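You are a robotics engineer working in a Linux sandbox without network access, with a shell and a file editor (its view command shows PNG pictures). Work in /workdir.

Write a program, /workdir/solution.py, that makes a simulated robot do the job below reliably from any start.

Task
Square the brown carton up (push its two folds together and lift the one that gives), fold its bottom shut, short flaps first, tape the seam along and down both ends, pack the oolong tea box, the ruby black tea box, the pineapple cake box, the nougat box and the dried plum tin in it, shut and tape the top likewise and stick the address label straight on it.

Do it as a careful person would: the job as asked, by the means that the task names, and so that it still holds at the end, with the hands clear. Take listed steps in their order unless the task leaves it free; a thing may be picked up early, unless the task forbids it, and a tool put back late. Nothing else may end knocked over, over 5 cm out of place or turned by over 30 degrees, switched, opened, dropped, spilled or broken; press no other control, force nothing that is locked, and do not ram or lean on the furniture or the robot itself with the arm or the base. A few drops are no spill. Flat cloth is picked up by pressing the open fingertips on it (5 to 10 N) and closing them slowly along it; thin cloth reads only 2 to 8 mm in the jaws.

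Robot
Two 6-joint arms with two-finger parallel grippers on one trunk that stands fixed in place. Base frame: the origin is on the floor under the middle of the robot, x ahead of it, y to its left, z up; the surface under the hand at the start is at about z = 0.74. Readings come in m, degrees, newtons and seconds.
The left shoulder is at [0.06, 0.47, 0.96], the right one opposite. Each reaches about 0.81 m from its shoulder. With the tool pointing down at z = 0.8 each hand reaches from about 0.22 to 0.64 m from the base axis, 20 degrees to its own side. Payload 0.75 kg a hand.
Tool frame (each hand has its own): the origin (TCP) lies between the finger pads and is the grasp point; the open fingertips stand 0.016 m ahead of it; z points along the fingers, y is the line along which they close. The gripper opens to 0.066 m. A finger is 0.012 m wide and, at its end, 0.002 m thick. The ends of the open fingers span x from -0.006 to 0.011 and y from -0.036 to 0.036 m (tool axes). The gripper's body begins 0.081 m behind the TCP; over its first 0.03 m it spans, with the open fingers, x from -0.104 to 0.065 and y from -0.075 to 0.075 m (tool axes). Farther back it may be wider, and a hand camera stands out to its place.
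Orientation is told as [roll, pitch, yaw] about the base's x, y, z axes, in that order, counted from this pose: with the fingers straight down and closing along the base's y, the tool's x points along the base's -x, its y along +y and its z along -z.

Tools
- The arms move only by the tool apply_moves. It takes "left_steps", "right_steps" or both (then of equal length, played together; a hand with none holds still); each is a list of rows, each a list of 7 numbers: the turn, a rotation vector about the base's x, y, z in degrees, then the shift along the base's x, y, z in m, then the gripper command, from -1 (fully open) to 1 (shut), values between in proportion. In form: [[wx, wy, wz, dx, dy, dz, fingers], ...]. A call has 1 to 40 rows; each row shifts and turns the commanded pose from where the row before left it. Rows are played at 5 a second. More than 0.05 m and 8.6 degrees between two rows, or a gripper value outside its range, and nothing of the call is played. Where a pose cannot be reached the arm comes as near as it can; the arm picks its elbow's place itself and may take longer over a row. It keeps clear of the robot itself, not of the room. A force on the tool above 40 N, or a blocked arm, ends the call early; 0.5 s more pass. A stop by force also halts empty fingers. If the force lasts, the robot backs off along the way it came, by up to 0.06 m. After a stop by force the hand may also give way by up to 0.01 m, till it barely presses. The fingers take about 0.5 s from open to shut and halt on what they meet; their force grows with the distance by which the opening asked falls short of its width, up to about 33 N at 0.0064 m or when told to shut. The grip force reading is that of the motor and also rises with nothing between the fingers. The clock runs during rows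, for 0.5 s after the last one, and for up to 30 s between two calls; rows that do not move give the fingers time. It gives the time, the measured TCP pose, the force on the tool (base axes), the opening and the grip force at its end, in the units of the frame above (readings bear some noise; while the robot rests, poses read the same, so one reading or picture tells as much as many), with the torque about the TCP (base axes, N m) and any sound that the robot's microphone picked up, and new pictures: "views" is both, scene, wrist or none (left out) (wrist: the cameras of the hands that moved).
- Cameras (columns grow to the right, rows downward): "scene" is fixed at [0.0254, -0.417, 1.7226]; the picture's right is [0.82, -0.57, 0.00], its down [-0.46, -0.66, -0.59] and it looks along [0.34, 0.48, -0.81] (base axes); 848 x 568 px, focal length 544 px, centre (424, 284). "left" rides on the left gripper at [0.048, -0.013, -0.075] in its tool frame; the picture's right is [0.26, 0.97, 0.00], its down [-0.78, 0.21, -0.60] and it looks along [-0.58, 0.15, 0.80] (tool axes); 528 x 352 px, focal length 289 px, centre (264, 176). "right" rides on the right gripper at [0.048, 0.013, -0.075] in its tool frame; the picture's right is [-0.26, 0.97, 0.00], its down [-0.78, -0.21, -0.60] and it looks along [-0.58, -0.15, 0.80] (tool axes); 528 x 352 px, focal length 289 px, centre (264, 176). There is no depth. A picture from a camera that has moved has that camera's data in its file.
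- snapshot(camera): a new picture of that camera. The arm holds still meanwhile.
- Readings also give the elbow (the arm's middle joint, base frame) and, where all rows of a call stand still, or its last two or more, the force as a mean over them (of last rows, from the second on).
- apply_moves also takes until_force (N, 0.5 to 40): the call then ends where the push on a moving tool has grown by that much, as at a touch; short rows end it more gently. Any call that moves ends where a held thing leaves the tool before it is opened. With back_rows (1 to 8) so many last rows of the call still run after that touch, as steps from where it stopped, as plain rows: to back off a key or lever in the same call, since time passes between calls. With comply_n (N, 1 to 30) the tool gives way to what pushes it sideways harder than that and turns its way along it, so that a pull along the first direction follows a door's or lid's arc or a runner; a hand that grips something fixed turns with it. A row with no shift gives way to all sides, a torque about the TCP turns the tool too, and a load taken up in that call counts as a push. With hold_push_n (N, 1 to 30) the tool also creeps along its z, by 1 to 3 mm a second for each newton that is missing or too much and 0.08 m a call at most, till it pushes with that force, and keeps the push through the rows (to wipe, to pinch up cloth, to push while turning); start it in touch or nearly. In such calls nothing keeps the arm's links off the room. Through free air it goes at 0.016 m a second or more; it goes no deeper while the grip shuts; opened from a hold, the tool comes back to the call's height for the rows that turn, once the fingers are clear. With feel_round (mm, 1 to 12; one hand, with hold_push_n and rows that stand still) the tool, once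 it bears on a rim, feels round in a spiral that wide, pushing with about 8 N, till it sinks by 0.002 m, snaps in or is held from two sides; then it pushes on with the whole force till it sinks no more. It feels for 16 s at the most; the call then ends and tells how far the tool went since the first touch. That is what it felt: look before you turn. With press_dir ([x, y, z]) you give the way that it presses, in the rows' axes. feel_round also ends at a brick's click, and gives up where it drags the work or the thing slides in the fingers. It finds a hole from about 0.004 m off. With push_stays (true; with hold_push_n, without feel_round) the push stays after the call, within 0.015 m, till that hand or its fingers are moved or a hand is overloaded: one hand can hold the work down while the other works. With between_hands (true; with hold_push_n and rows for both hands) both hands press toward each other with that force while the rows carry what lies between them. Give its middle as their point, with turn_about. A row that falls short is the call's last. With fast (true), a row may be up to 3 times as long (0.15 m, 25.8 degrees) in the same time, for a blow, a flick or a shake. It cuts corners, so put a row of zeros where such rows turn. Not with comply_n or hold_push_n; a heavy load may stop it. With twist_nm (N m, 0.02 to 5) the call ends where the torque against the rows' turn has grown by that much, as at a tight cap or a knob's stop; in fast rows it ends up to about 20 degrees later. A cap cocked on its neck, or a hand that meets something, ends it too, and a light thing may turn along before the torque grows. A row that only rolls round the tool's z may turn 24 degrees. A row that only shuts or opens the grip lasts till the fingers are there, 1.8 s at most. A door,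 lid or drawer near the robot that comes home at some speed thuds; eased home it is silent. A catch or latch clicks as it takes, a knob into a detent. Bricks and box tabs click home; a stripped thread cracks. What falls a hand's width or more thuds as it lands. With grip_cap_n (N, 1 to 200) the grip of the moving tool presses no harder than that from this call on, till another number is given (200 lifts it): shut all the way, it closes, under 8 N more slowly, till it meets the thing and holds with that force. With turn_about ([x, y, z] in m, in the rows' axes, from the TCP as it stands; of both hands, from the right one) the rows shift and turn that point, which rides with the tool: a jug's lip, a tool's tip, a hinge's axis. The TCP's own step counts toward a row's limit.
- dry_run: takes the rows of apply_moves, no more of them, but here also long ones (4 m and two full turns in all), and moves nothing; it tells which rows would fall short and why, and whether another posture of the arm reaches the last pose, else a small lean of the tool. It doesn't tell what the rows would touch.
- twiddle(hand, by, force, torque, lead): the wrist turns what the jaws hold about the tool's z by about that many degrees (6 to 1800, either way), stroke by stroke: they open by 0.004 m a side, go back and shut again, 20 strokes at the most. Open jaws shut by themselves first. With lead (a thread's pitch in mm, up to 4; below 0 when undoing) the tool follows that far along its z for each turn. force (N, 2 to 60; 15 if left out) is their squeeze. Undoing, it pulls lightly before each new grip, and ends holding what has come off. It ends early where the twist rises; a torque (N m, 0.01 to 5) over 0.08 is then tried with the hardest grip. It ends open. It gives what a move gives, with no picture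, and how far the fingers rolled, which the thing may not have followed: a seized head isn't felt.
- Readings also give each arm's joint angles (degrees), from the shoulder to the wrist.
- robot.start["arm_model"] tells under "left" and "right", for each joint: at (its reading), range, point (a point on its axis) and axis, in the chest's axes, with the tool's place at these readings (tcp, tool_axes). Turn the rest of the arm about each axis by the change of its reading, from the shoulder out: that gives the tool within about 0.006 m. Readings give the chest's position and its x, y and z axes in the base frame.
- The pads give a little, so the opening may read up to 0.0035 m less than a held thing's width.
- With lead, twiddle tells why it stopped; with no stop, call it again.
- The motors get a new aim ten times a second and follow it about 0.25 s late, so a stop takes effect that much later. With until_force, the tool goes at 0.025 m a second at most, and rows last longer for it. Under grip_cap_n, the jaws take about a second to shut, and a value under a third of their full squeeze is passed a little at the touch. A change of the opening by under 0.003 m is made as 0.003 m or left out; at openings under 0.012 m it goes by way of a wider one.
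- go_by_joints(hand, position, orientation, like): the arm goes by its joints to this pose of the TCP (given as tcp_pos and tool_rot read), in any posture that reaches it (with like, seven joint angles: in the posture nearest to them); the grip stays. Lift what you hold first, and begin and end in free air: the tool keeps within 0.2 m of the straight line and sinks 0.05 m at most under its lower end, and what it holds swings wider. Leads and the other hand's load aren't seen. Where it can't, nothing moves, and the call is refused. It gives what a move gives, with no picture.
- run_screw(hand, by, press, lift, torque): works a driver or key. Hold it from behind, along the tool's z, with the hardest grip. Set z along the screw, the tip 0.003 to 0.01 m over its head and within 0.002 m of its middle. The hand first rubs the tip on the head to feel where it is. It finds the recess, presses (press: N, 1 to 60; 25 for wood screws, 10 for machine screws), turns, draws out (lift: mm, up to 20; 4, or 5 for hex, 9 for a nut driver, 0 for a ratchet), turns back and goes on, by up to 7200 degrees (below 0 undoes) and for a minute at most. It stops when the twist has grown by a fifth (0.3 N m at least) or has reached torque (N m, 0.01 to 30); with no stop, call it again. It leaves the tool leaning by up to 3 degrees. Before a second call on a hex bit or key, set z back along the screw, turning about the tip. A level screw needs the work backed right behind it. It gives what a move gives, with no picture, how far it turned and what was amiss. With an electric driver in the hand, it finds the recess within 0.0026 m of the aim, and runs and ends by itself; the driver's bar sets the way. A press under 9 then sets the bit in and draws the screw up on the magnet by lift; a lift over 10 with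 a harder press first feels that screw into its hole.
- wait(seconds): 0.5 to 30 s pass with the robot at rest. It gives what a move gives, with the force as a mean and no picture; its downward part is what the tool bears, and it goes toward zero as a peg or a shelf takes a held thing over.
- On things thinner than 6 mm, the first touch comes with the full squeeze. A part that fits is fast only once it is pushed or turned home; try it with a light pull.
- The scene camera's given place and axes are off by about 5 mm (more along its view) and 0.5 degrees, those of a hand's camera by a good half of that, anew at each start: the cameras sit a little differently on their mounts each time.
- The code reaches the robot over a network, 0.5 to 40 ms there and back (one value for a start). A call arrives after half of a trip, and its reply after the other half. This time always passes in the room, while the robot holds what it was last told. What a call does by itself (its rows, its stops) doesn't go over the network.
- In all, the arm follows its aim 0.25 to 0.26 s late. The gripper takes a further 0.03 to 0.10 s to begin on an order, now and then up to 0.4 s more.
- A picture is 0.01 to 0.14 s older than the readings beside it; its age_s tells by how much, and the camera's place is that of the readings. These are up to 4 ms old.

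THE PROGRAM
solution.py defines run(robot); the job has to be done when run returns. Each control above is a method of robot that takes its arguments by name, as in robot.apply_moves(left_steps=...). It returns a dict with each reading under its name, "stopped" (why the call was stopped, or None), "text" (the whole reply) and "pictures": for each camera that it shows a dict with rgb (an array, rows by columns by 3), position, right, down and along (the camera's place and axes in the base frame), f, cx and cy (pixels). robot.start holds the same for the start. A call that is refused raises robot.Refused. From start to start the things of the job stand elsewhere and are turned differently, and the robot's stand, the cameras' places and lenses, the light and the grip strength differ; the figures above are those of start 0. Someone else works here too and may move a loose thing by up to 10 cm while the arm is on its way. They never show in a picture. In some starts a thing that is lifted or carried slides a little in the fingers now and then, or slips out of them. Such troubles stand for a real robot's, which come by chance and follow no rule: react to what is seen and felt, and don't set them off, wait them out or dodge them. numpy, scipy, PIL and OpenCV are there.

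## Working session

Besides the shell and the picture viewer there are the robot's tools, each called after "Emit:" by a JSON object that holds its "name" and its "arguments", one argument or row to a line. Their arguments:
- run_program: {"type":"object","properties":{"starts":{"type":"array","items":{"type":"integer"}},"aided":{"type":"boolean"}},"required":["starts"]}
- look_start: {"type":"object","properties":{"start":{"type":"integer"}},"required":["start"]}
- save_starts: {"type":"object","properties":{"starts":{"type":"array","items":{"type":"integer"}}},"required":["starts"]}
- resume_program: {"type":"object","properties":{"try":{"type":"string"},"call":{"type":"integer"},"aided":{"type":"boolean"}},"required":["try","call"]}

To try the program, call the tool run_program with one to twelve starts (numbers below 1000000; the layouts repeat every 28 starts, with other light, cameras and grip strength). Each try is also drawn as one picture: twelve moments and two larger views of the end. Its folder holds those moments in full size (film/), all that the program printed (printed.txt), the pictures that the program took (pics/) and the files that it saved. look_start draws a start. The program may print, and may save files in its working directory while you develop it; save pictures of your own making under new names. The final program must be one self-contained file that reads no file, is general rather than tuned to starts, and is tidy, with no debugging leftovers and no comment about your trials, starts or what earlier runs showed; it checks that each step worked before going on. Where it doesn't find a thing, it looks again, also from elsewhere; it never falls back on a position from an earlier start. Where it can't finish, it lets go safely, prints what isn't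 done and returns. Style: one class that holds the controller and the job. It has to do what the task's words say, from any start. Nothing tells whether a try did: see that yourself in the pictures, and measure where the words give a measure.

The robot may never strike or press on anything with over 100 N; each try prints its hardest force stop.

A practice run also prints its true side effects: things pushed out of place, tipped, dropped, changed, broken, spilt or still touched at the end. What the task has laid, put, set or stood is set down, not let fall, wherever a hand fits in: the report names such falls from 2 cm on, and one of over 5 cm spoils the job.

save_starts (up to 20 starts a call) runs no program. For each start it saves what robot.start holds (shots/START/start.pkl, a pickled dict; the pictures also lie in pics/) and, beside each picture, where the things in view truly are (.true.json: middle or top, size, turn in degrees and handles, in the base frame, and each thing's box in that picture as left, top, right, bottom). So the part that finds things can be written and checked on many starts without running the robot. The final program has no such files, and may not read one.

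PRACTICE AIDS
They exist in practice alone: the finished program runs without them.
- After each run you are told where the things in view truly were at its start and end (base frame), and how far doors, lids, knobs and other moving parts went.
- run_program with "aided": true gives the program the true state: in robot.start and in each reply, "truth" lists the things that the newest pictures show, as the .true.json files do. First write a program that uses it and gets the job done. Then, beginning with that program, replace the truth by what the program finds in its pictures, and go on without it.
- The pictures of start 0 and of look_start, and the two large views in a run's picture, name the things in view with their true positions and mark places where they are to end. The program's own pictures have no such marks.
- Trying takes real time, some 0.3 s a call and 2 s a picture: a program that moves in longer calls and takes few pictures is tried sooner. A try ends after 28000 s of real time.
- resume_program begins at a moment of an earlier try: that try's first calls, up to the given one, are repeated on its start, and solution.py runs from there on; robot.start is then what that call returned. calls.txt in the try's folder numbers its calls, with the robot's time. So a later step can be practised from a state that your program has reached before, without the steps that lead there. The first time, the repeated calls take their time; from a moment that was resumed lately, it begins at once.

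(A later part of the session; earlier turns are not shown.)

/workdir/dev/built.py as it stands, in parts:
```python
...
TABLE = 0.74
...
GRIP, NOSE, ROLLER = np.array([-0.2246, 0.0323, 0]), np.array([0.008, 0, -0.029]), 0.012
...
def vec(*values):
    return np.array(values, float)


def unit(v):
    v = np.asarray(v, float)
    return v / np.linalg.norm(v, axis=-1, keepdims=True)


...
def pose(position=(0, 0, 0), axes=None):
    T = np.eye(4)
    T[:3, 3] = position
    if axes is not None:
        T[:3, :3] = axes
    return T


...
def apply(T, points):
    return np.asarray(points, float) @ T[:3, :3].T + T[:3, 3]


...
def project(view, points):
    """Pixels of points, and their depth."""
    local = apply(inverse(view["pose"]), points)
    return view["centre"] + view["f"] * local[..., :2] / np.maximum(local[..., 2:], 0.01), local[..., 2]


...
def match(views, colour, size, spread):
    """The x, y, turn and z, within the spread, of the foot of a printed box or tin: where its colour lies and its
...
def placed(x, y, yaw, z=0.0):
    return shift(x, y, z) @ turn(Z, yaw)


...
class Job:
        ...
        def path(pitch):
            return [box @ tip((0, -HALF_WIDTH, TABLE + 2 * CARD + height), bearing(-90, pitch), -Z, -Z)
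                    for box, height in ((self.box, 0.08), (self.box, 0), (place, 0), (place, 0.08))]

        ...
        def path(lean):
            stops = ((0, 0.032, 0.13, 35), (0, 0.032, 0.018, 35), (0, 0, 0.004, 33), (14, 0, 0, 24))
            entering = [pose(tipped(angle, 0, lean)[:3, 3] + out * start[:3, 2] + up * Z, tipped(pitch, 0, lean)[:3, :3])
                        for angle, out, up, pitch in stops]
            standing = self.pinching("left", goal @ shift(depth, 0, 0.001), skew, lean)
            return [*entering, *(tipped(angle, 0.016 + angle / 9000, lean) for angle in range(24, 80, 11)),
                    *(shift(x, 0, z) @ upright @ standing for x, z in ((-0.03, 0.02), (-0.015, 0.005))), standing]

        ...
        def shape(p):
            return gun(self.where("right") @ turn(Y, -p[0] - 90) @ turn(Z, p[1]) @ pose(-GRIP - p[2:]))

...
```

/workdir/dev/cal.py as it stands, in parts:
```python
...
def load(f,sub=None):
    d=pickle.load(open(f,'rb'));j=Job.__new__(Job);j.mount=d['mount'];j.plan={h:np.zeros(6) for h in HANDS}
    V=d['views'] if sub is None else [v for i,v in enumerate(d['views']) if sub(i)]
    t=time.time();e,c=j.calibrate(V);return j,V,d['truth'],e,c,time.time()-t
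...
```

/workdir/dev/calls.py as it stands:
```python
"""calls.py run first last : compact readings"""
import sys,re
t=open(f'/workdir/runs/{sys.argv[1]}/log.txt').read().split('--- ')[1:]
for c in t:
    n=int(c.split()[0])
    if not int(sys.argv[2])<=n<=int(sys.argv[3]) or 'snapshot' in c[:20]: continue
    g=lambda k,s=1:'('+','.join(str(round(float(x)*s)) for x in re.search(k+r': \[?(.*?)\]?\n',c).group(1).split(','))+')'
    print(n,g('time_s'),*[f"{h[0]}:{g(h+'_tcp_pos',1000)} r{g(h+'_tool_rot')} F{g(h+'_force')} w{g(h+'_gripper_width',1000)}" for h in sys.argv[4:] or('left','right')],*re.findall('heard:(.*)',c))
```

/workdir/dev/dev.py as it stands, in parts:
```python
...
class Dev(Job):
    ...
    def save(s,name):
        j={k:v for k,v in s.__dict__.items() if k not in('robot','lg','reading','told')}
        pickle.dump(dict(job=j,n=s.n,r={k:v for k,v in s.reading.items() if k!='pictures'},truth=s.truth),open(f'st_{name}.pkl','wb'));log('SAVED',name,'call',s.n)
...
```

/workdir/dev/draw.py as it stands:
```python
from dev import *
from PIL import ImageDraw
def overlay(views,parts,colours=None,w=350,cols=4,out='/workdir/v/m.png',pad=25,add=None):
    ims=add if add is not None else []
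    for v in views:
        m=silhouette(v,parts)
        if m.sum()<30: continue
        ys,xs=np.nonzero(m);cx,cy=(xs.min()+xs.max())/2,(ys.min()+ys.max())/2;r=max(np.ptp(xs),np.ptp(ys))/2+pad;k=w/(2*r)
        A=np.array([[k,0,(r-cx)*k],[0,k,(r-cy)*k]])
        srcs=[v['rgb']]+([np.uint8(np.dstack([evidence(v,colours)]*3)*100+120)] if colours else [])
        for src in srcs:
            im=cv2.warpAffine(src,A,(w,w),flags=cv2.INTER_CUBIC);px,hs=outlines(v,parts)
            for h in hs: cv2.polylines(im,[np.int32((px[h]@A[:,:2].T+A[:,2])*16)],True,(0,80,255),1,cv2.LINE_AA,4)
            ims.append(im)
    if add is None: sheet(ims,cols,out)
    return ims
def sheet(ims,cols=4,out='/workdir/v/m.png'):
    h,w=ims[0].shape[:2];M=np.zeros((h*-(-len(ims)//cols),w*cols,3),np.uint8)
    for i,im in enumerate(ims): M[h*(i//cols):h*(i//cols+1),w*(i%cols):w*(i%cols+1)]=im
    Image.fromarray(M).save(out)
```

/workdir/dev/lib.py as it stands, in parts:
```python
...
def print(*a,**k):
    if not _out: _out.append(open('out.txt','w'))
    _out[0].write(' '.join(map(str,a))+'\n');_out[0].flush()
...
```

```bash
cd /workdir; grep -n -A60 "SAVED ruby" runs/105_start114/out.txt | cut -c1-170; echo; grep -n -E "take_label|white n" runs/105_start125/out.txt | cut -c1-170 | head -24; python dev/calls.py 105_start125 1688 1694 right
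```

```text
338:SAVED ruby call 417
339-   fit53 card n2 (371,36,1,90,-55,-56,-51,-54) q0.48 sd(0,1,0,1,1,2,1,1)
340-   fit54 card n2 (371,36,1,90,-55,-56,-51,-54) q0.48 sd(0,1,0,1,1,2,1,1)
341-   fit55 yellow n2 (68,52,34) (-29,71,-90,-1) c0.26 q0.68
342-     -> (435,488,763) -90 guess (464,416,764)
343-[427] 611s approach l:(432,539,825) e(-2,-1,0) r(0,0,0) F(2,0,1) w66 
344-   fit56 yellow n2 (68,52,34) (14,0,-1,0) c0.72 q0.70
345-     -> (435,473,763) -91 guess (435,488,763)
346-[431] 614s approach l:(435,543,855) e(0,2,0) r(0,0,0) F(0,0,-4) w66 
347-[432] 615s approach l:(437,526,824) e(1,0,-2) r(0,0,0) F(2,1,2) w66 
348-   fit57 yellow n2 (68,52,34) (0,0,1,0) c0.68 q0.71
349-     -> (435,473,763) -90 guess (435,473,763)
350-[438] 619s pick l:(433,483,813) e(-2,-2,1) r(0,0,0) F(1,1,2) w66 
351-[440] 621s descend l:(443,478,795) e(8,2,11) r(0,-2,0) F(0,5,18) w66 
352-# trying again: the fingers came down on something
353-#   line [1700, 1576, 1522, 706]
354-       cake(442,480,771,-91,15) 
355-[442] 625s withdraw l:(435,475,1020) e(0,-1,0) r(0,0,0) F(0,0,-3) w66 
356-  swing left (10,2,94,-17,85,102)
357-[444] 627s withdraw r:(348,-172,1146) e(1,0,-1) r(0,0,0) F(-4,-5,-5) w66 
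358-  swing right (43,6,63,6,101,-53)
359-   fit58 card n2 (371,35,-1,90,-54,-55,-53,-52) q0.48 sd(1,1,0,1,1,2,2,1)
360-       cake(439,479,764,-91,0) 
361-   fit59 card n2 (371,35,-1,90,-54,-55,-53,-52) q0.48 sd(1,1,0,1,1,2,2,1)
362-   fit60 yellow n2 (68,52,34) (-26,70,-90,-2) c0.33 q0.66
363-     -> (438,487,762) 90 guess (464,416,764)
364-[455] 639s approach l:(437,539,825) e(-1,-1,0) r(0,0,0) F(1,1,2) w66 
365-   fit61 yellow n2 (68,52,34) (15,1,0,0) c0.74 q0.67
366-     -> (439,471,762) -91 guess (438,487,762)
367-[458] 641s approach l:(440,541,854) e(2,1,-1) r(0,0,0) F(0,-1,-3) w66 
368-[459] 642s approach l:(439,522,824) e(0,-2,-1) r(0,0,0) F(1,1,1) w66 
369-   fit62 yellow n2 (68,52,34) (0,0,0,0) c0.76 q0.69
370-     -> (439,471,762) -91 guess (439,471,762)
371-[462] 643s pick l:(439,483,812) e(0,0,-1) r(0,0,0) F(1,1,2) w66 
372-[463] 645s descend l:(446,477,795) e(7,3,11) r(0,-2,1) F(1,4,16) w66 
373-# trying again: the fingers came down on something
374-#   line [1700, 1576, 1522, 706]
375-       cake(445,478,772,-91,16) 
376-[465] 649s withdraw l:(441,474,1021) e(2,0,1) r(0,0,0) F(0,0,-3) w66 
377-  swing left (9,2,93,-17,85,102)
378-[467] 651s withdraw r:(350,-171,1147) e(1,0,0) r(0,0,0) F(-5,-4,-4) w66 
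379-  swing right (43,6,62,6,102,-53)
380-   fit63 card n2 (371,35,-1,90,-54,-55,-53,-52) q0.50 sd(1,1,0,1,1,2,2,1)
381-       cake(441,477,764,-91,0) 
382-   fit64 card n2 (371,35,-1,90,-54,-55,-53,-52) q0.50 sd(1,1,0,1,1,2,2,1)
383-   fit65 yellow n2 (68,52,34) (-24,70,-90,1) c0.32 q0.67
384-     -> (440,487,765) -90 guess (464,416,764)
385-[478] 663s approach l:(439,538,828) e(-1,-1,0) r(0,0,0) F(2,0,2) w66 
386-   fit66 yellow n2 (68,52,34) (-10,0,0,0) c0.78 q0.78
387-     -> (439,496,765) -90 guess (440,487,765)
388-[481] 665s approach l:(440,540,858) e(0,1,0) r(0,0,0) F(-1,0,-3) w66 
389-[482] 666s approach l:(438,548,827) e(-1,-1,-1) r(0,0,0) F(1,0,2) w66 
390-   fit67 yellow n2 (68,52,34) (0,0,-1,0) c0.78 q0.66
391-     -> (440,497,765) -90 guess (439,496,765)
392-[485] 668s pick l:(439,508,813) e(-1,0,-1) r(0,0,0) F(0,1,2) w66 
393-[486] 669s descend l:(445,502,795) e(5,3,10) r(0,-2,0) F(-1,3,16) w66 
394-# trying again: the fingers came down on something
395-#   line [1700, 1576, 1522, 706]
396-       cake(445,478,769,-93,11) 
397-[488] 673s withdraw l:(439,500,1019) e(-1,0,-1) r(0,0,0) F(-1,1,-2) w66 
398-  swing left (13,3,91,-17,86,105)

1474:   fit198 white n2 (411,-380,-9,816) q0.31 sd(2,1,1,2)
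1475:   fit199 white n2 (437,-384,-9,816) q0.41 sd(1,1,1,2)
1478:   fit200 white n3 (435,-386,-9,819) q0.79 sd(1,0,1,0)
1479:   fit201 white n3 (435,-386,-9,819) q0.79 sd(1,0,1,0)
1480:[1628] 1966s take_label r:(380,-360,821) e(0,-1,-1) r(0,0,0) F(-1,-1,3) w30 
1490:   fit202 white n2 (435,-388,-8,822) q0.64 sd(1,1,1,2)
1491:   fit203 white n2 (435,-388,-8,822) q0.64 sd(1,1,1,2)
1494:   fit204 white n3 (436,-386,-9,819) q0.83 sd(0,0,1,0)
1495:   fit205 white n3 (436,-386,-9,819) q0.83 sd(0,0,1,0)
1496:[1649] 1990s take_label r:(382,-358,822) e(0,-1,0) r(0,0,0) F(-3,-2,3) w30 
1506:   fit206 white n2 (435,-388,-8,822) q0.64 sd(1,1,1,2)
1507:   fit207 white n2 (435,-388,-8,822) q0.64 sd(1,1,1,2)
1510:   fit208 white n3 (436,-386,-9,819) q0.80 sd(0,0,1,0)
1511:   fit209 white n3 (436,-386,-9,819) q0.80 sd(0,0,1,0)
1512:[1669] 2013s take_label r:(382,-357,823) e(0,0,1) r(0,0,0) F(-2,-2,3) w30 
1522:   fit210 white n2 (435,-388,-8,822) q0.65 sd(1,1,1,2)
1523:   fit211 white n2 (435,-388,-8,822) q0.65 sd(1,1,1,2)
1526:   fit212 white n3 (436,-387,-9,819) q0.80 sd(1,0,1,0)
1527:   fit213 white n3 (436,-387,-9,819) q0.80 sd(1,0,1,0)
1528:[1691] 2039s take_label r:(382,-358,821) e(0,-1,-1) r(0,0,0) F(-2,-2,4) w30 
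1688 (2037) r:(349,-358,830) r(-73,-3,63) F(2,2,-5) w(30)
1691 (2039) r:(378,-368,818) r(-73,-3,63) F(-2,-2,4) w(30)
1693 (2042) r:(378,-368,818) r(-73,-2,63) F(-5,-1,7) w(3)
```

```bash
cd /workdir; grep -n -E "\] [0-9]+s (roll|hover|strip)|GUN|heard" runs/105_start125/out.txt | awk -F: '$1>0' | grep -n -A14 -E "GUN \((1,159,869|-3,160,792|-10,158,791)\)" | cut -d: -f3- | cut -c1-190; echo; grep -A12 "GUN (-6,160,877" runs/105_start114/out.txt | cut -c1-190
```

```text
       GUN (1,159,869) phi=70 bank=1 skew=-0 | b=-35 p=-7.6 in(138,-61,208)
(389,-11,1122) e(-5,6,1) r(2,0,-1) F(-4,-4,-9) w23 

 rip
(393,-43,1149) e(-4,8,-4) r(1,1,-1) F(4,14,0) w23 

(394,-81,1149) e(-2,7,-3) r(0,1,-1) F(4,10,-2) w23 

 rip
(386,-128,1129) e(-4,10,0) r(2,1,0) F(3,14,-3) w23 

 rip
(388,-172,1132) e(0,2,17) r(3,0,-1) F(2,4,5) w24 

 rip
--
       GUN (-3,160,792) phi=71 bank=-1 skew=-0 | b=-40 p=-2.5 in(167,-40,198)
(378,48,1054) e(-5,5,3) r(2,1,-1) F(-5,-7,-8) w23 

(384,15,1080) e(-4,6,-3) r(1,1,-1) F(2,12,-2) w23 

(388,-24,1080) e(-1,5,-3) r(0,1,-1) F(4,10,-2) w23 

 rip
(381,-72,1060) e(-5,8,1) r(2,1,-1) F(3,10,-3) w23 

 rip
(386,-113,1061) e(-1,3,16) r(3,0,-1) F(2,4,4) w24 

(380,-122,1061) e(1,3,17) r(3,-1,-1) F(3,4,5) w24 

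--
       GUN (-10,158,791) phi=71 bank=-0 skew=-1 | b=-37 p=-2.6 in(159,-41,208)
(369,38,1057) e(-7,4,2) r(2,0,-1) F(-3,-6,-7) w22 

(378,4,1084) e(-5,5,-3) r(1,1,-1) F(3,12,-2) w23 

(380,-35,1084) e(-3,4,-2) r(0,1,0) F(4,9,-3) w23 

 rip
(377,-83,1063) e(-6,8,1) r(2,1,-1) F(3,11,-5) w23 

 rip
(381,-124,1064) e(-1,4,16) r(3,0,-1) F(3,5,3) w24 

(374,-131,1063) e(0,5,16) r(3,0,-1) F(4,7,3) w24 


       carton(305,-135,866,-92,90) GUN (-6,160,877) phi=70 bank=-1 skew=2 | b=-26 p=-6.0 in(113,-57,208)
  [256] !! heard: rip
[256] 369s roll r:(381,-30,1126) e(-8,8,6) r(3,0,0) F(-4,-5,-9) w22 
       GUN (-8,127,881) phi=77 bank=1 skew=-3 | b=-26 p=4.2 in(113,-16,218)
  [258] !! heard: rip
[258] 372s roll r:(384,-63,1155) e(-8,9,2) r(2,1,0) F(4,13,1) w22 
       GUN (-6,128,915) phi=69 bank=1 skew=-2 | b=-26 p=5.3 in(111,-12,219)
[260] 374s roll r:(387,-104,1154) e(-7,4,2) r(1,0,0) F(4,8,1) w22 
       GUN (-2,120,924) phi=62 bank=1 skew=-2 | b=-26 p=3.5 in(114,-18,217)
  [262] !! heard: rip
[262] 378s roll r:(381,-158,1139) e(-7,2,11) r(2,-1,-1) F(3,5,2) w22 
       GUN (-2,110,930) phi=50 bank=2 skew=-1 | b=-26 p=4.2 in(113,-16,218)
  [264] !! heard: rip
```

```bash
cd /workdir; f=runs/105_start125/out.txt; n=$(grep -n "GUN (-3,160,792" $f | cut -d: -f1); sed -n "$((n-1)),$((n+14))p" $f | cut -c1-190; echo; n=$(grep -n "GUN (1,159,869" $f | cut -d: -f1); sed -n "$((n-1)),$((n+12))p" $f | cut -c1-190; echo; grep -A22 "^--- 1693 " runs/105_start125/log.txt | grep -E "width|grasp"; cat dev/vf.py; python dev/vf.py 105_start114 56 57 67
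```

```text
[681] 913s hover r:(382,46,1047) e(0,0,1) r(0,0,0) F(-3,-7,-7) w22 
       GUN (-3,160,792) phi=71 bank=-1 skew=-0 | b=-40 p=-2.5 in(167,-40,198)
[683] 915s roll r:(378,48,1054) e(-5,5,3) r(2,1,-1) F(-5,-7,-8) w23 
       GUN (-4,128,792) phi=79 bank=-0 skew=-0 | b=-39 p=3.6 in(164,-12,205)
[685] 918s roll r:(384,15,1080) e(-4,6,-3) r(1,1,-1) F(2,12,-2) w23 
       GUN (9,128,824) phi=71 bank=2 skew=-0 | b=-37 p=4.4 in(158,-9,209)
[687] 920s roll r:(388,-24,1080) e(-1,5,-3) r(0,1,-1) F(4,10,-2) w23 
       GUN (10,126,835) phi=63 bank=2 skew=0 | b=-37 p=3.6 in(158,-14,209)
  [689] !! heard: rip
[689] 924s roll r:(381,-72,1060) e(-5,8,1) r(2,1,-1) F(3,10,-3) w23 
       GUN (6,128,841) phi=50 bank=3 skew=1 | b=-37 p=4.9 in(155,-11,211)
  [691] !! heard: rip
[691] 927s roll r:(386,-113,1061) e(-1,3,16) r(3,0,-1) F(2,4,4) w24 
       GUN (4,107,856) phi=44 bank=-1 skew=4 | b=-38 p=6.3 in(164,-4,204)
[693] 928s roll r:(380,-122,1061) e(1,3,17) r(3,-1,-1) F(3,4,5) w24 
       GUN (0,98,856) phi=44 bank=0 skew=4 | b=-39 p=6.1 in(164,-5,204)

[239] 345s hover r:(392,-14,1119) e(-2,-1,3) r(1,0,0) F(-4,-6,-7) w23 
       GUN (1,159,869) phi=70 bank=1 skew=-0 | b=-35 p=-7.6 in(138,-61,208)
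[242] 348s roll r:(389,-11,1122) e(-5,6,1) r(2,0,-1) F(-4,-4,-9) w23 
       GUN (-2,127,864) phi=78 bank=1 skew=0 | b=-35 p=4.2 in(145,-9,215)
  [244] !! heard: rip
[244] 351s roll r:(393,-43,1149) e(-4,8,-4) r(1,1,-1) F(4,14,0) w23 
       GUN (1,128,896) phi=71 bank=1 skew=-2 | b=-35 p=4.6 in(144,-8,216)
[246] 354s roll r:(394,-81,1149) e(-2,7,-3) r(0,1,-1) F(4,10,-2) w23 
       GUN (5,129,908) phi=62 bank=1 skew=-0 | b=-35 p=4.6 in(144,-9,216)
  [248] !! heard: rip
[248] 358s roll r:(386,-128,1129) e(-4,10,0) r(2,1,0) F(3,14,-3) w23 
       carton(316,-111,866,-92,90) GUN (0,127,912) phi=50 bank=1 skew=-1 | b=-35 p=4.8 in(144,-9,215)
  [250] !! heard: rip
[250] 360s roll r:(388,-172,1132) e(0,2,17) r(3,0,-1) F(2,4,5) w24 

left_gripper_width: 0.066
left_grasp_force: 0.1
right_gripper_width: 0.0032
right_grasp_force: 21.7
"""vf.py run fitnumbers... [e] : overlays of saved fits"""
import sys,glob;sys.path.insert(0,'/workdir/dev')
from draw import *
d=sorted(glob.glob(f'/workdir/runs/{sys.argv[1]}*'),key=len)[0];ims=[];ev='e' in sys.argv
for n in [a for a in sys.argv[2:] if a.isdigit()]:
    f=pickle.load(open(f'{d}/fit{int(n):03d}.pkl','rb'));overlay(f['views'],f['parts'],f['colours'] if ev else None,add=ims,w=int(os.environ.get('W',330)),pad=int(os.environ.get('PAD',25)))
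sheet(ims,int(os.environ.get('C',4)))
```

View /workdir/v/m.png

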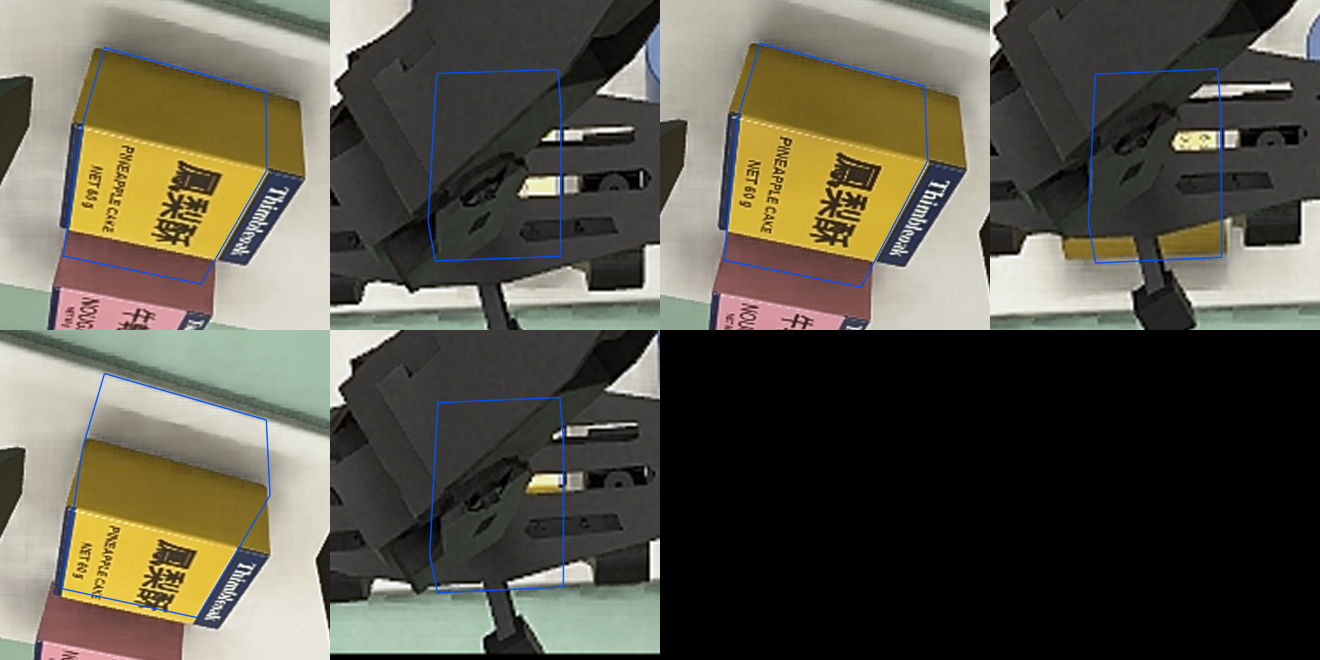

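```bash
cd /workdir; ls dev/*.py | tr '\n' ' '; grep -n "scarlet" runs/105_start125/out.txt | head -6; n=$(grep "scarlet n2" runs/105_start125/out.txt | sed -n 2p | sed -E 's/.*fit([0-9]+).*/\1/'); python - <<EOF
import sys;sys.path.insert(0,'/workdir/dev')
import pickle,numpy as np,cv2
from built import *
from PIL import Image
f=pickle.load(open('/workdir/runs/105_start125/fit%03d.pkl'%$n,'rb'));p=f['p']
G=placed(p[0],p[1],p[2],TABLE+.029+p[3])@pose(-GRIP);ims=[]
for z in (-0.027,0.024):
  for v in f['views'][:1]:
    xs,ys=np.meshgrid(np.arange(-.17,.04,.00025),np.arange(.07,-.04,-.00025))
    P=apply(G,np.dstack([xs,ys,0*xs+z]));im=cv2.remap(v['rgb'],np.float32(project(v,P)[0]),None,cv2.INTER_CUBIC)
    for x in np.arange(-.16,.04,.02): cv2.line(im,(int((x+.17)/.00025),0),(int((x+.17)/.00025),440),(0,0,255) if abs(x)<1e-6 else (120,120,255),1)
    for y in np.arange(-.02,.07,.02): cv2.line(im,(0,int((.07-y)/.00025)),(840,int((.07-y)/.00025)),(0,0,255) if abs(y)<1e-6 else (120,120,255),1)
    ims.append(im)
Image.fromarray(np.hstack(ims)).save('/workdir/v/m.png')
EOF
```

```text
dev/built.py dev/cal.py dev/calls.py dev/colors.py dev/dev.py dev/draw.py dev/drv_main.py dev/errfit.py dev/fake.py dev/grip_view.py dev/gtest.py dev/hist.py dev/inhand.py dev/inhand2.py dev/lib.py dev/rect.py dev/rolls.py dev/run.py dev/sfm.py dev/sim.py dev/steps.py dev/sub.py dev/t_turn.py dev/tour.py dev/truth.py dev/vf.py 6:   fit5 scarlet n21 (342,-246,9,6) q0.81 sd(0,0,0,0)
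7:   fit6 scarlet n21 (342,-246,9,6) q0.81 sd(0,0,0,0)
96:   fit19 scarlet n2 (345,-243,10,3) q0.86 sd(1,1,0,1)
98:   fit20 scarlet n2 (345,-243,10,3) q0.86 sd(1,1,0,1)
100:   fit21 scarlet n2 (341,-246,10,7) q0.85 sd(1,0,0,1)
101:   fit22 scarlet n2 (341,-246,10,7) q0.84 sd(1,0,0,1)
```

View /workdir/v/m.png

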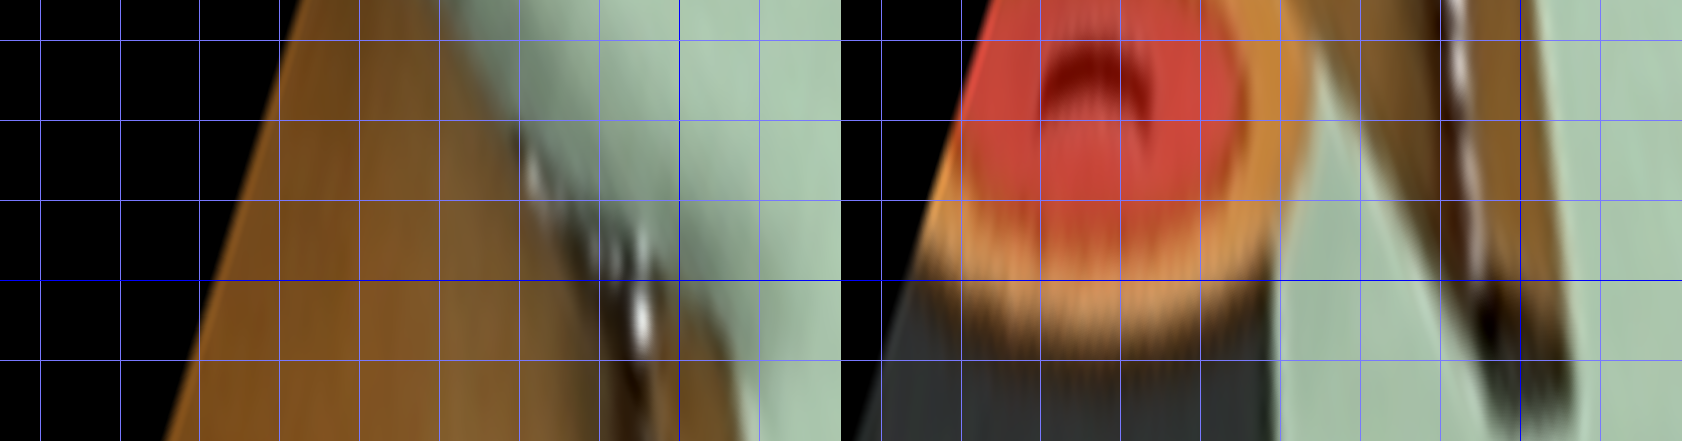

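```bash
cd /workdir; grep -n "maroon" runs/105_start125/out.txt | head -3; python - <<EOF
import sys;sys.path.insert(0,'/workdir/dev')
import pickle,numpy as np,cv2
from built import *
from PIL import Image
ims=[]
def rect(v,G,z):
    xs,ys=np.meshgrid(np.arange(-.17,.04,.00025),np.arange(.07,-.04,-.00025))
    P=apply(G,np.dstack([xs,ys,0*xs+z]));im=cv2.remap(v['rgb'],np.float32(project(v,P)[0]),None,cv2.INTER_CUBIC)
    for x in np.arange(-.16,.04,.02): cv2.line(im,(int((x+.17)/.00025),0),(int((x+.17)/.00025),440),(0,0,255) if abs(x)<1e-6 else (120,120,255),1)
    for y in np.arange(-.02,.07,.02): cv2.line(im,(0,int((.07-y)/.00025)),(840,int((.07-y)/.00025)),(0,0,255) if abs(y)<1e-6 else (120,120,255),1)
    ims.append(im)
f=pickle.load(open('/workdir/runs/105_start125/fit019.pkl','rb'));p=f['p']
G=placed(p[0],p[1],p[2],TABLE+.029+p[3])@pose(-GRIP)
for v in f['views']: rect(v,G,-.027)
f=pickle.load(open('/workdir/runs/105_start125/fit005.pkl','rb'))
V=sorted(f['views'],key=lambda v:-(unit(v['pose'][:3,3]-G[:3,3])@G[:3,:3]@vec(0,-.6,.8)))
k=0
for v in V:
    px=project(v,apply(G,[(-.05,0,0)]))[0][0]
    if 30<px[0]<v['rgb'].shape[1]-30 and 30<px[1]<v['rgb'].shape[0]-30 and k<4: rect(v,G,-.027);k+=1
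ims+=[ims[0]*0]*(len(ims)%2)
Image.fromarray(np.vstack([np.hstack(ims[i:i+2]) for i in range(0,len(ims),2)])).save('/workdir/v/m.png')
EOF
```

```text
108:   fit23 maroon n3 (-36,0,-17,2,-10) q0.55 sd(0,0,0,0,1)
109:   fit24 maroon n3 (-36,0,-17,2,-10) q0.55 sd(0,0,0,0,1)
156:   fit25 maroon n3 (-36,-6,-18,1,-10) q0.63 sd(0,0,0,0,1)
```

View /workdir/v/m.png

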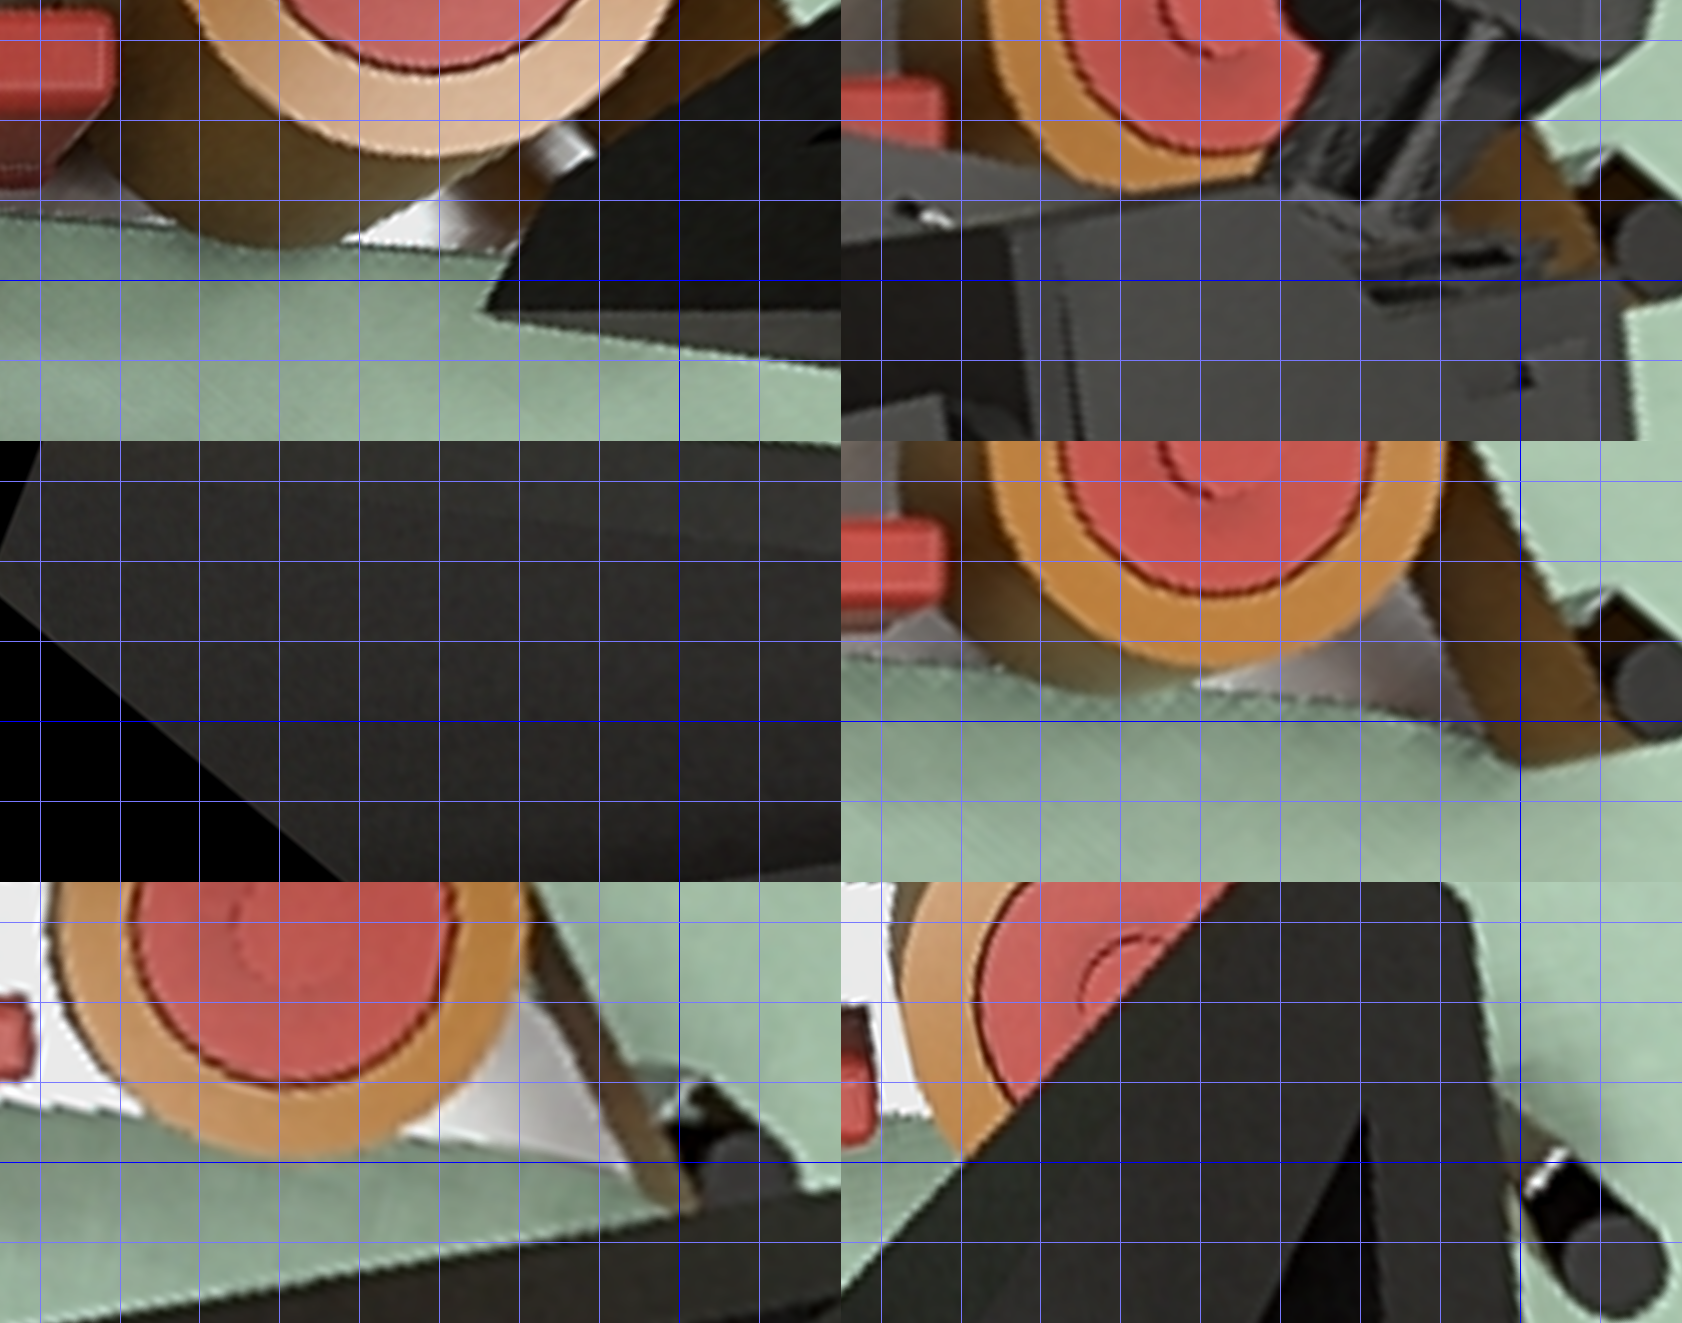

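```bash
cd /workdir; cat > dev/depth.py <<'EOF'
import re,glob,sys
for d in sorted(sum((glob.glob(f'/workdir/runs/{r}_*') for r in sys.argv[1:]),[])):
    try: L=open(d+'/out.txt').read().split('\n')
    except: continue
    g=[re.search(r'\((.*?)\)',l).group(1).split(',')[3] for l in L if 'scarlet' in l]
    R=[]
    for i,l in enumerate(L):
        m=re.match(r'\[\d+\] \d+s (roll|hover) r:\S+ e\(\S+,(\S+),(\S+)\) r',l)
        if m:
            n=re.search(r'GUN \((\S+),(\S+),(\S+)\)',L[i+1])
            if n: R.append((m.group(1),int(m.group(3)),*map(int,n.groups())))
        m=re.search(r'maroon n3 \((.*?)\)',l)
        if m: R.append(('fit',*map(int,m.group(1).split(','))))
    o=''
    for i,r in enumerate(R):
        if r[0]=='hover' and i+6<len(R):
            top=918 if r[4]>840 and not(r[4]<890 and abs(r[3])<30) else 845
            f=[x for x in R[:i] if x[0]=='fit'][-1:] or [('',0,0,0)]
            if abs(r[3])<30: o+=f" | tack lag{R[i+2][1]},{R[i+3][1]} x{f[0][3]}"
            elif r[3]>135 and R[i+1][0]=='roll': o+=f" ; x{f[0][3]} depth {R[i+1][4]-top} lag{R[i+5][1]},{R[i+6][1]}"
    print(d[14:],'z',g[:1],g[3:6:2],o[:230])
EOF
python dev/depth.py 096 097 104 105
```

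```text
096_start1 z ['0'] ['2', '2']  | tack lag21,16 x-18 ; x-19 depth -45 lag16,15 | tack lag14,9 x-19 ; x-16 depth -47 lag15,14
096_start13 z ['7'] [] 
096_start15 z ['1'] ['0', '0']  | tack lag14,12 x-18 ; x-24 depth -44 lag16,16 | tack lag12,10 x-19 ; x-23 depth -42 lag13,12
096_start16 z ['4'] ['2', '5']  | tack lag20,18 x-17 ; x-17 depth -47 lag17,17 | tack lag16,13 x-17 ; x-18 depth -48 lag17,17
096_start2 z ['0'] ['-1', '-1']  | tack lag19,16 x-20 ; x-22 depth -42 lag15,15 | tack lag13,9 x-16 ; x-18 depth -43 lag17,16
096_start24 z ['3'] ['3', '4']  | tack lag18,13 x-20 ; x-21 depth -48 lag16,15 | tack lag18,12 x-17 ; x-18 depth -48 lag17,16
096_start27 z ['1'] ['2', '2']  | tack lag18,13 x-20 ; x-17 depth -45 lag17,16 | tack lag17,14 x-18 ; x-19 depth -43 lag16,16
096_start3 z ['1'] ['1', '3']  | tack lag17,13 x-22 ; x-24 depth -44 lag15,15 ; x-28 depth -45 lag14,14 ; x-23 depth -50 lag17,18 ; x-25 depth -53 lag16,18 | tack lag14,9 x-19 ; x-19 depth -43 lag14,13
096_start4 z ['5'] ['4', '5']  | tack lag16,14 x-19 ; x-20 depth -46 lag16,16
096_start5 z ['2'] ['1', '1']  | tack lag19,14 x-16 ; x-18 depth -45 lag16,15 | tack lag15,8 x-16 ; x-18 depth -45 lag15,15
096_start8 z ['0'] ['2', '0']  | tack lag18,13 x-18 ; x-19 depth -45 lag16,15 | tack lag16,9 x-17 ; x-17 depth -44 lag17,16 ; x-20 depth -36 lag16,15
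096_start9 z ['1'] ['3', '3']  | tack lag19,15 x-19 ; x-20 depth -45 lag16,15 | tack lag16,11 x-20 ; x-19 depth -45 lag16,16
097_start34 z ['2'] ['-1', '1']  | tack lag17,16 x-19 ; x-18 depth -43 lag17,16
097_start35 z ['4'] ['2', '4']  | tack lag21,17 x-18 ; x-19 depth -50 lag18,18 | tack lag15,12 x-16 ; x-14 depth -48 lag18,17 ; x-18 depth -48 lag17,16
097_start38 z ['-1'] ['-1', '-1']  | tack lag19,15 x-18 ; x-22 depth -36 lag10,12 | tack lag13,8 x-17 ; x-19 depth -40 lag11,11
097_start39 z ['0'] ['-1', '2']  | tack lag16,12 x-19 ; x-19 depth -45 lag18,17 | tack lag16,11 x-18 ; x-24 depth -44 lag15,15
097_start41 z ['5'] ['4', '7']  | tack lag18,15 x-18 ; x-18 depth -53 lag19,18 | tack lag17,12 x-18 ; x-23 depth -47 lag17,16
097_start45 z ['2'] ['2', '1']  | tack lag17,13 x-17 ; x-17 depth -42 lag17,16 | tack lag11,8 x-17 ; x-17 depth -46 lag15,15
097_start46 z ['0'] ['1', '1']  | tack lag15,11 x-16
097_start47 z ['1'] ['0', '0']  | tack lag20,17 x-19 ; x-21 depth -42 lag13,15 | tack lag14,10 x-18 ; x-17 depth -41 lag12,12
097_start48 z ['0'] ['0', '0']  | tack lag19,16 x-19
097_start49 z ['-2'] ['-1', '-1']  | tack lag17,13 x-18 ; x-17 depth -45 lag13,14 ; x-21 depth -43 lag13,13 | tack lag14,10 x-16 ; x-16 depth -42 lag16,14
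097_start52 z ['3'] ['2', '4']  | tack lag20,17 x-21 ; x-23 depth -46 lag19,18 | tack lag18,11 x-16 ; x-18 depth -48 lag17,17 ; x-21 depth -46 lag17,16
097_start53 z ['3'] [] 
104_start114 z ['0'] ['-1', '-1']  | tack lag16,14 x-18 ; x-21 depth -41 lag15,15
104_start116 z ['5'] ['6', '5']  | tack lag15,12 x-17 ; x-20 depth -42 lag18,18
104_start118 z ['2'] [] 
104_start133 z ['-2'] [] 
104_start135 z ['2'] ['2', '2']  | tack lag17,12 x-15 ; x-16 depth -42 lag15,15
105_start114 z ['0'] ['0', '-1']  | tack lag15,11 x-19 ; x-19 depth -37 lag16,14
105_start125 z ['6'] ['3', '7']  | tack lag16,12 x-17 ; x-18 depth -54 lag17,16 | tack lag16,12 x-16 ; x-19 depth -52 lag16,16 ; x-22 depth -53 lag16,17 ; x-26 depth -53 lag16,16 ; x-29 depth -53 lag18,18 ; x-16 depth -48 lag18,17 ; x-20 depth -53 lag16,16 ; x-2
```

```bash
cd /workdir; grep -h -E "take_label|stick_label" runs/09[67]_*/out.txt | grep -v -E " w(30|12|66) ?$" | awk '{print $3,$NF}' | sort | uniq -c; for f in runs/09[67]_*/out.txt; do grep -m2 -E "take_label" $f | tr '\n' ' ' | cut -c1-170; grep -E "white n3" $f | head -1 | cut -c1-60; done | head -40; ls runs/105_start125/p*.png | tail -3; ls runs/105_start125/pics | tail -8
```

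```text
     12 stick_label stick_label
     51 stick_label w0
      1 stick_label w1
      2 stick_label w13
      1 stick_label w24
      6 stick_label w28
      2 stick_label w5
      6 stick_label w56
      2 stick_label w8
     34 take_label w0
      1 take_label w29
      1 take_label w3
      1 take_label w5
[735] 975s take_label r:(388,-435,817) e(-1,-2,-2) r(0,0,-1) F(-2,-1,1) w30  [740] 980s take_label r:(388,-435,880) e(0,-1,2) r(0,0,0) F(1,2,-6) w0  
   fit109 white n3 (355,36,93) q0.94 sd(0,1,1)
[751] 962s take_label r:(324,-449,818) e(0,-1,-1) r(0,0,0) F(-1,-1,2) w30  [754] 966s take_label r:(323,-451,879) e(-1,-3,0) r(0,0,0) F(2,2,-4) w0  
[772] 1023s take_label r:(317,-291,822) e(-1,2,3) r(0,-1,-1) F(1,2,0) w30  [776] 1028s take_label r:(318,-294,878) e(0,-1,0) r(0,1,0) F(0,4,-4) w0  
[729] 935s take_label r:(379,-384,819) e(1,0,1) r(0,0,0) F(-3,-2,3) w30  [732] 939s take_label r:(378,-387,879) e(0,-3,1) r(-1,0,0) F(3,3,-4) w0  
   fit101 white n3 (372,36,92) q0.94 sd(0,1,1)
[746] 964s take_label r:(283,-350,828) e(0,0,0) r(0,0,0) F(-2,-3,4) w30  [767] 983s take_label r:(309,-371,818) e(2,8,0) r(1,0,1) F(1,2,2) w30  
[716] 945s take_label r:(424,-296,818) e(0,1,0) r(0,0,0) F(-2,-2,2) w30  [719] 949s take_label r:(423,-298,877) e(-1,-1,-1) r(0,0,-1) F(3,2,-4) w0  
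[859] 1086s take_label r:(360,-391,816) e(2,2,-2) r(0,0,0) F(-2,-1,3) w30  [864] 1091s take_label r:(357,-394,878) e(-1,-2,0) r(0,0,0) F(2,4,-5) w0  
   fit115 white n3 (351,34,94) q0.93 sd(0,1,1)
[752] 970s take_label r:(412,-392,817) e(2,0,-1) r(0,0,0) F(-2,-1,3) w30  [756] 975s take_label r:(411,-391,876) e(0,2,-2) r(0,0,0) F(2,2,-5) w0  
   fit118 white n3 (359,36,94) q0.85 sd(0,1,1)
[883] 1127s take_label r:(301,-369,817) e(0,-2,-1) r(0,0,0) F(1,1,2) w30  [887] 1132s take_label r:(298,-369,876) e(-3,-2,-2) r(0,0,0) F(1,3,-5) w0  
   fit168 white n3 (364,40,94) q0.94 sd(0,1,1)
[820] 1060s take_label r:(463,-377,818) e(0,-2,0) r(0,-1,0) F(-3,-1,3) w30  [825] 1065s take_label r:(461,-374,878) e(-1,0,0) r(1,0,0) F(3,3,-4) w0  
[792] 1011s take_label r:(341,-424,818) e(0,-1,0) r(0,0,0) F(-1,-1,4) w30  [795] 1015s take_label r:(339,-427,877) e(-2,-4,-2) r(-1,0,0) F(2,1,-4) w0  
   fit107 white n3 (346,45,94) q0.94 sd(0,1,1)
[784] 1002s take_label r:(408,-405,820) e(1,1,2) r(0,0,0) F(-2,-1,3) w30  [787] 1006s take_label r:(406,-407,877) e(-1,-2,-1) r(0,0,0) F(1,2,-4) w0  
   fit121 white n3 (336,44,93) q0.89 sd(0,1,1)
[748] 979s take_label r:(288,-392,828) e(0,-1,10) r(0,0,0) F(0,3,1) w30  [753] 985s take_label r:(292,-383,880) e(4,8,1) r(-1,0,0) F(0,1,-4) w0  
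   fit101 white n3 (342,26,92) q0.66 sd(0,1,1)
[751] 976s take_label r:(404,-358,819) e(-3,2,1) r(-1,0,0) F(-19,0,9) w29  [756] 986s take_label r:(404,-372,860) e(-2,-13,-17) r(-2,3,-1) F(5,0,-23) w3  
[725] 927s take_label r:(364,-427,819) e(1,0,0) r(0,0,0) F(-2,0,3) w30  [728] 931s take_label r:(363,-429,877) e(1,-2,-1) r(0,0,0) F(2,2,-5) w0  
   fit97 white n3 (343,34,92) q0.81 sd(0,1,1)
[735] 951s take_label r:(408,-398,817) e(0,-1,-2) r(0,0,0) F(-3,-1,3) w30  [738] 955s take_label r:(407,-401,875) e(0,-3,-3) r(0,0,0) F(2,2,-4) w0  
   fit101 white n3 (345,24,91) q0.85 sd(0,1,1)
[784] 992s take_label r:(410,-368,817) e(2,1,-1) r(0,0,0) F(-2,-2,3) w30  [788] 997s take_label r:(406,-370,876) e(-2,-1,-3) r(-1,0,0) F(3,2,-4) w0  
   fit109 white n3 (360,40,94) q0.00 sd(40,40,10)
[774] 1001s take_label r:(307,-377,816) e(1,0,-2) r(0,0,0) F(1,3,1) w30  [777] 1005s take_label r:(307,-378,876) e(0,-1,-2) r(0,0,-1) F(2,3,-5) w0  
   fit112 white n3 (382,43,95) q0.84 sd(0,1,1)
runs/105_start125/p09__scene.png
runs/105_start125/p10__scene.png
runs/105_start125/p11__scene.png
992_scene.json
992_scene.png
994_scene.json
994_scene.png
996_scene.json
996_scene.png
998_scene.json
998_scene.png
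```

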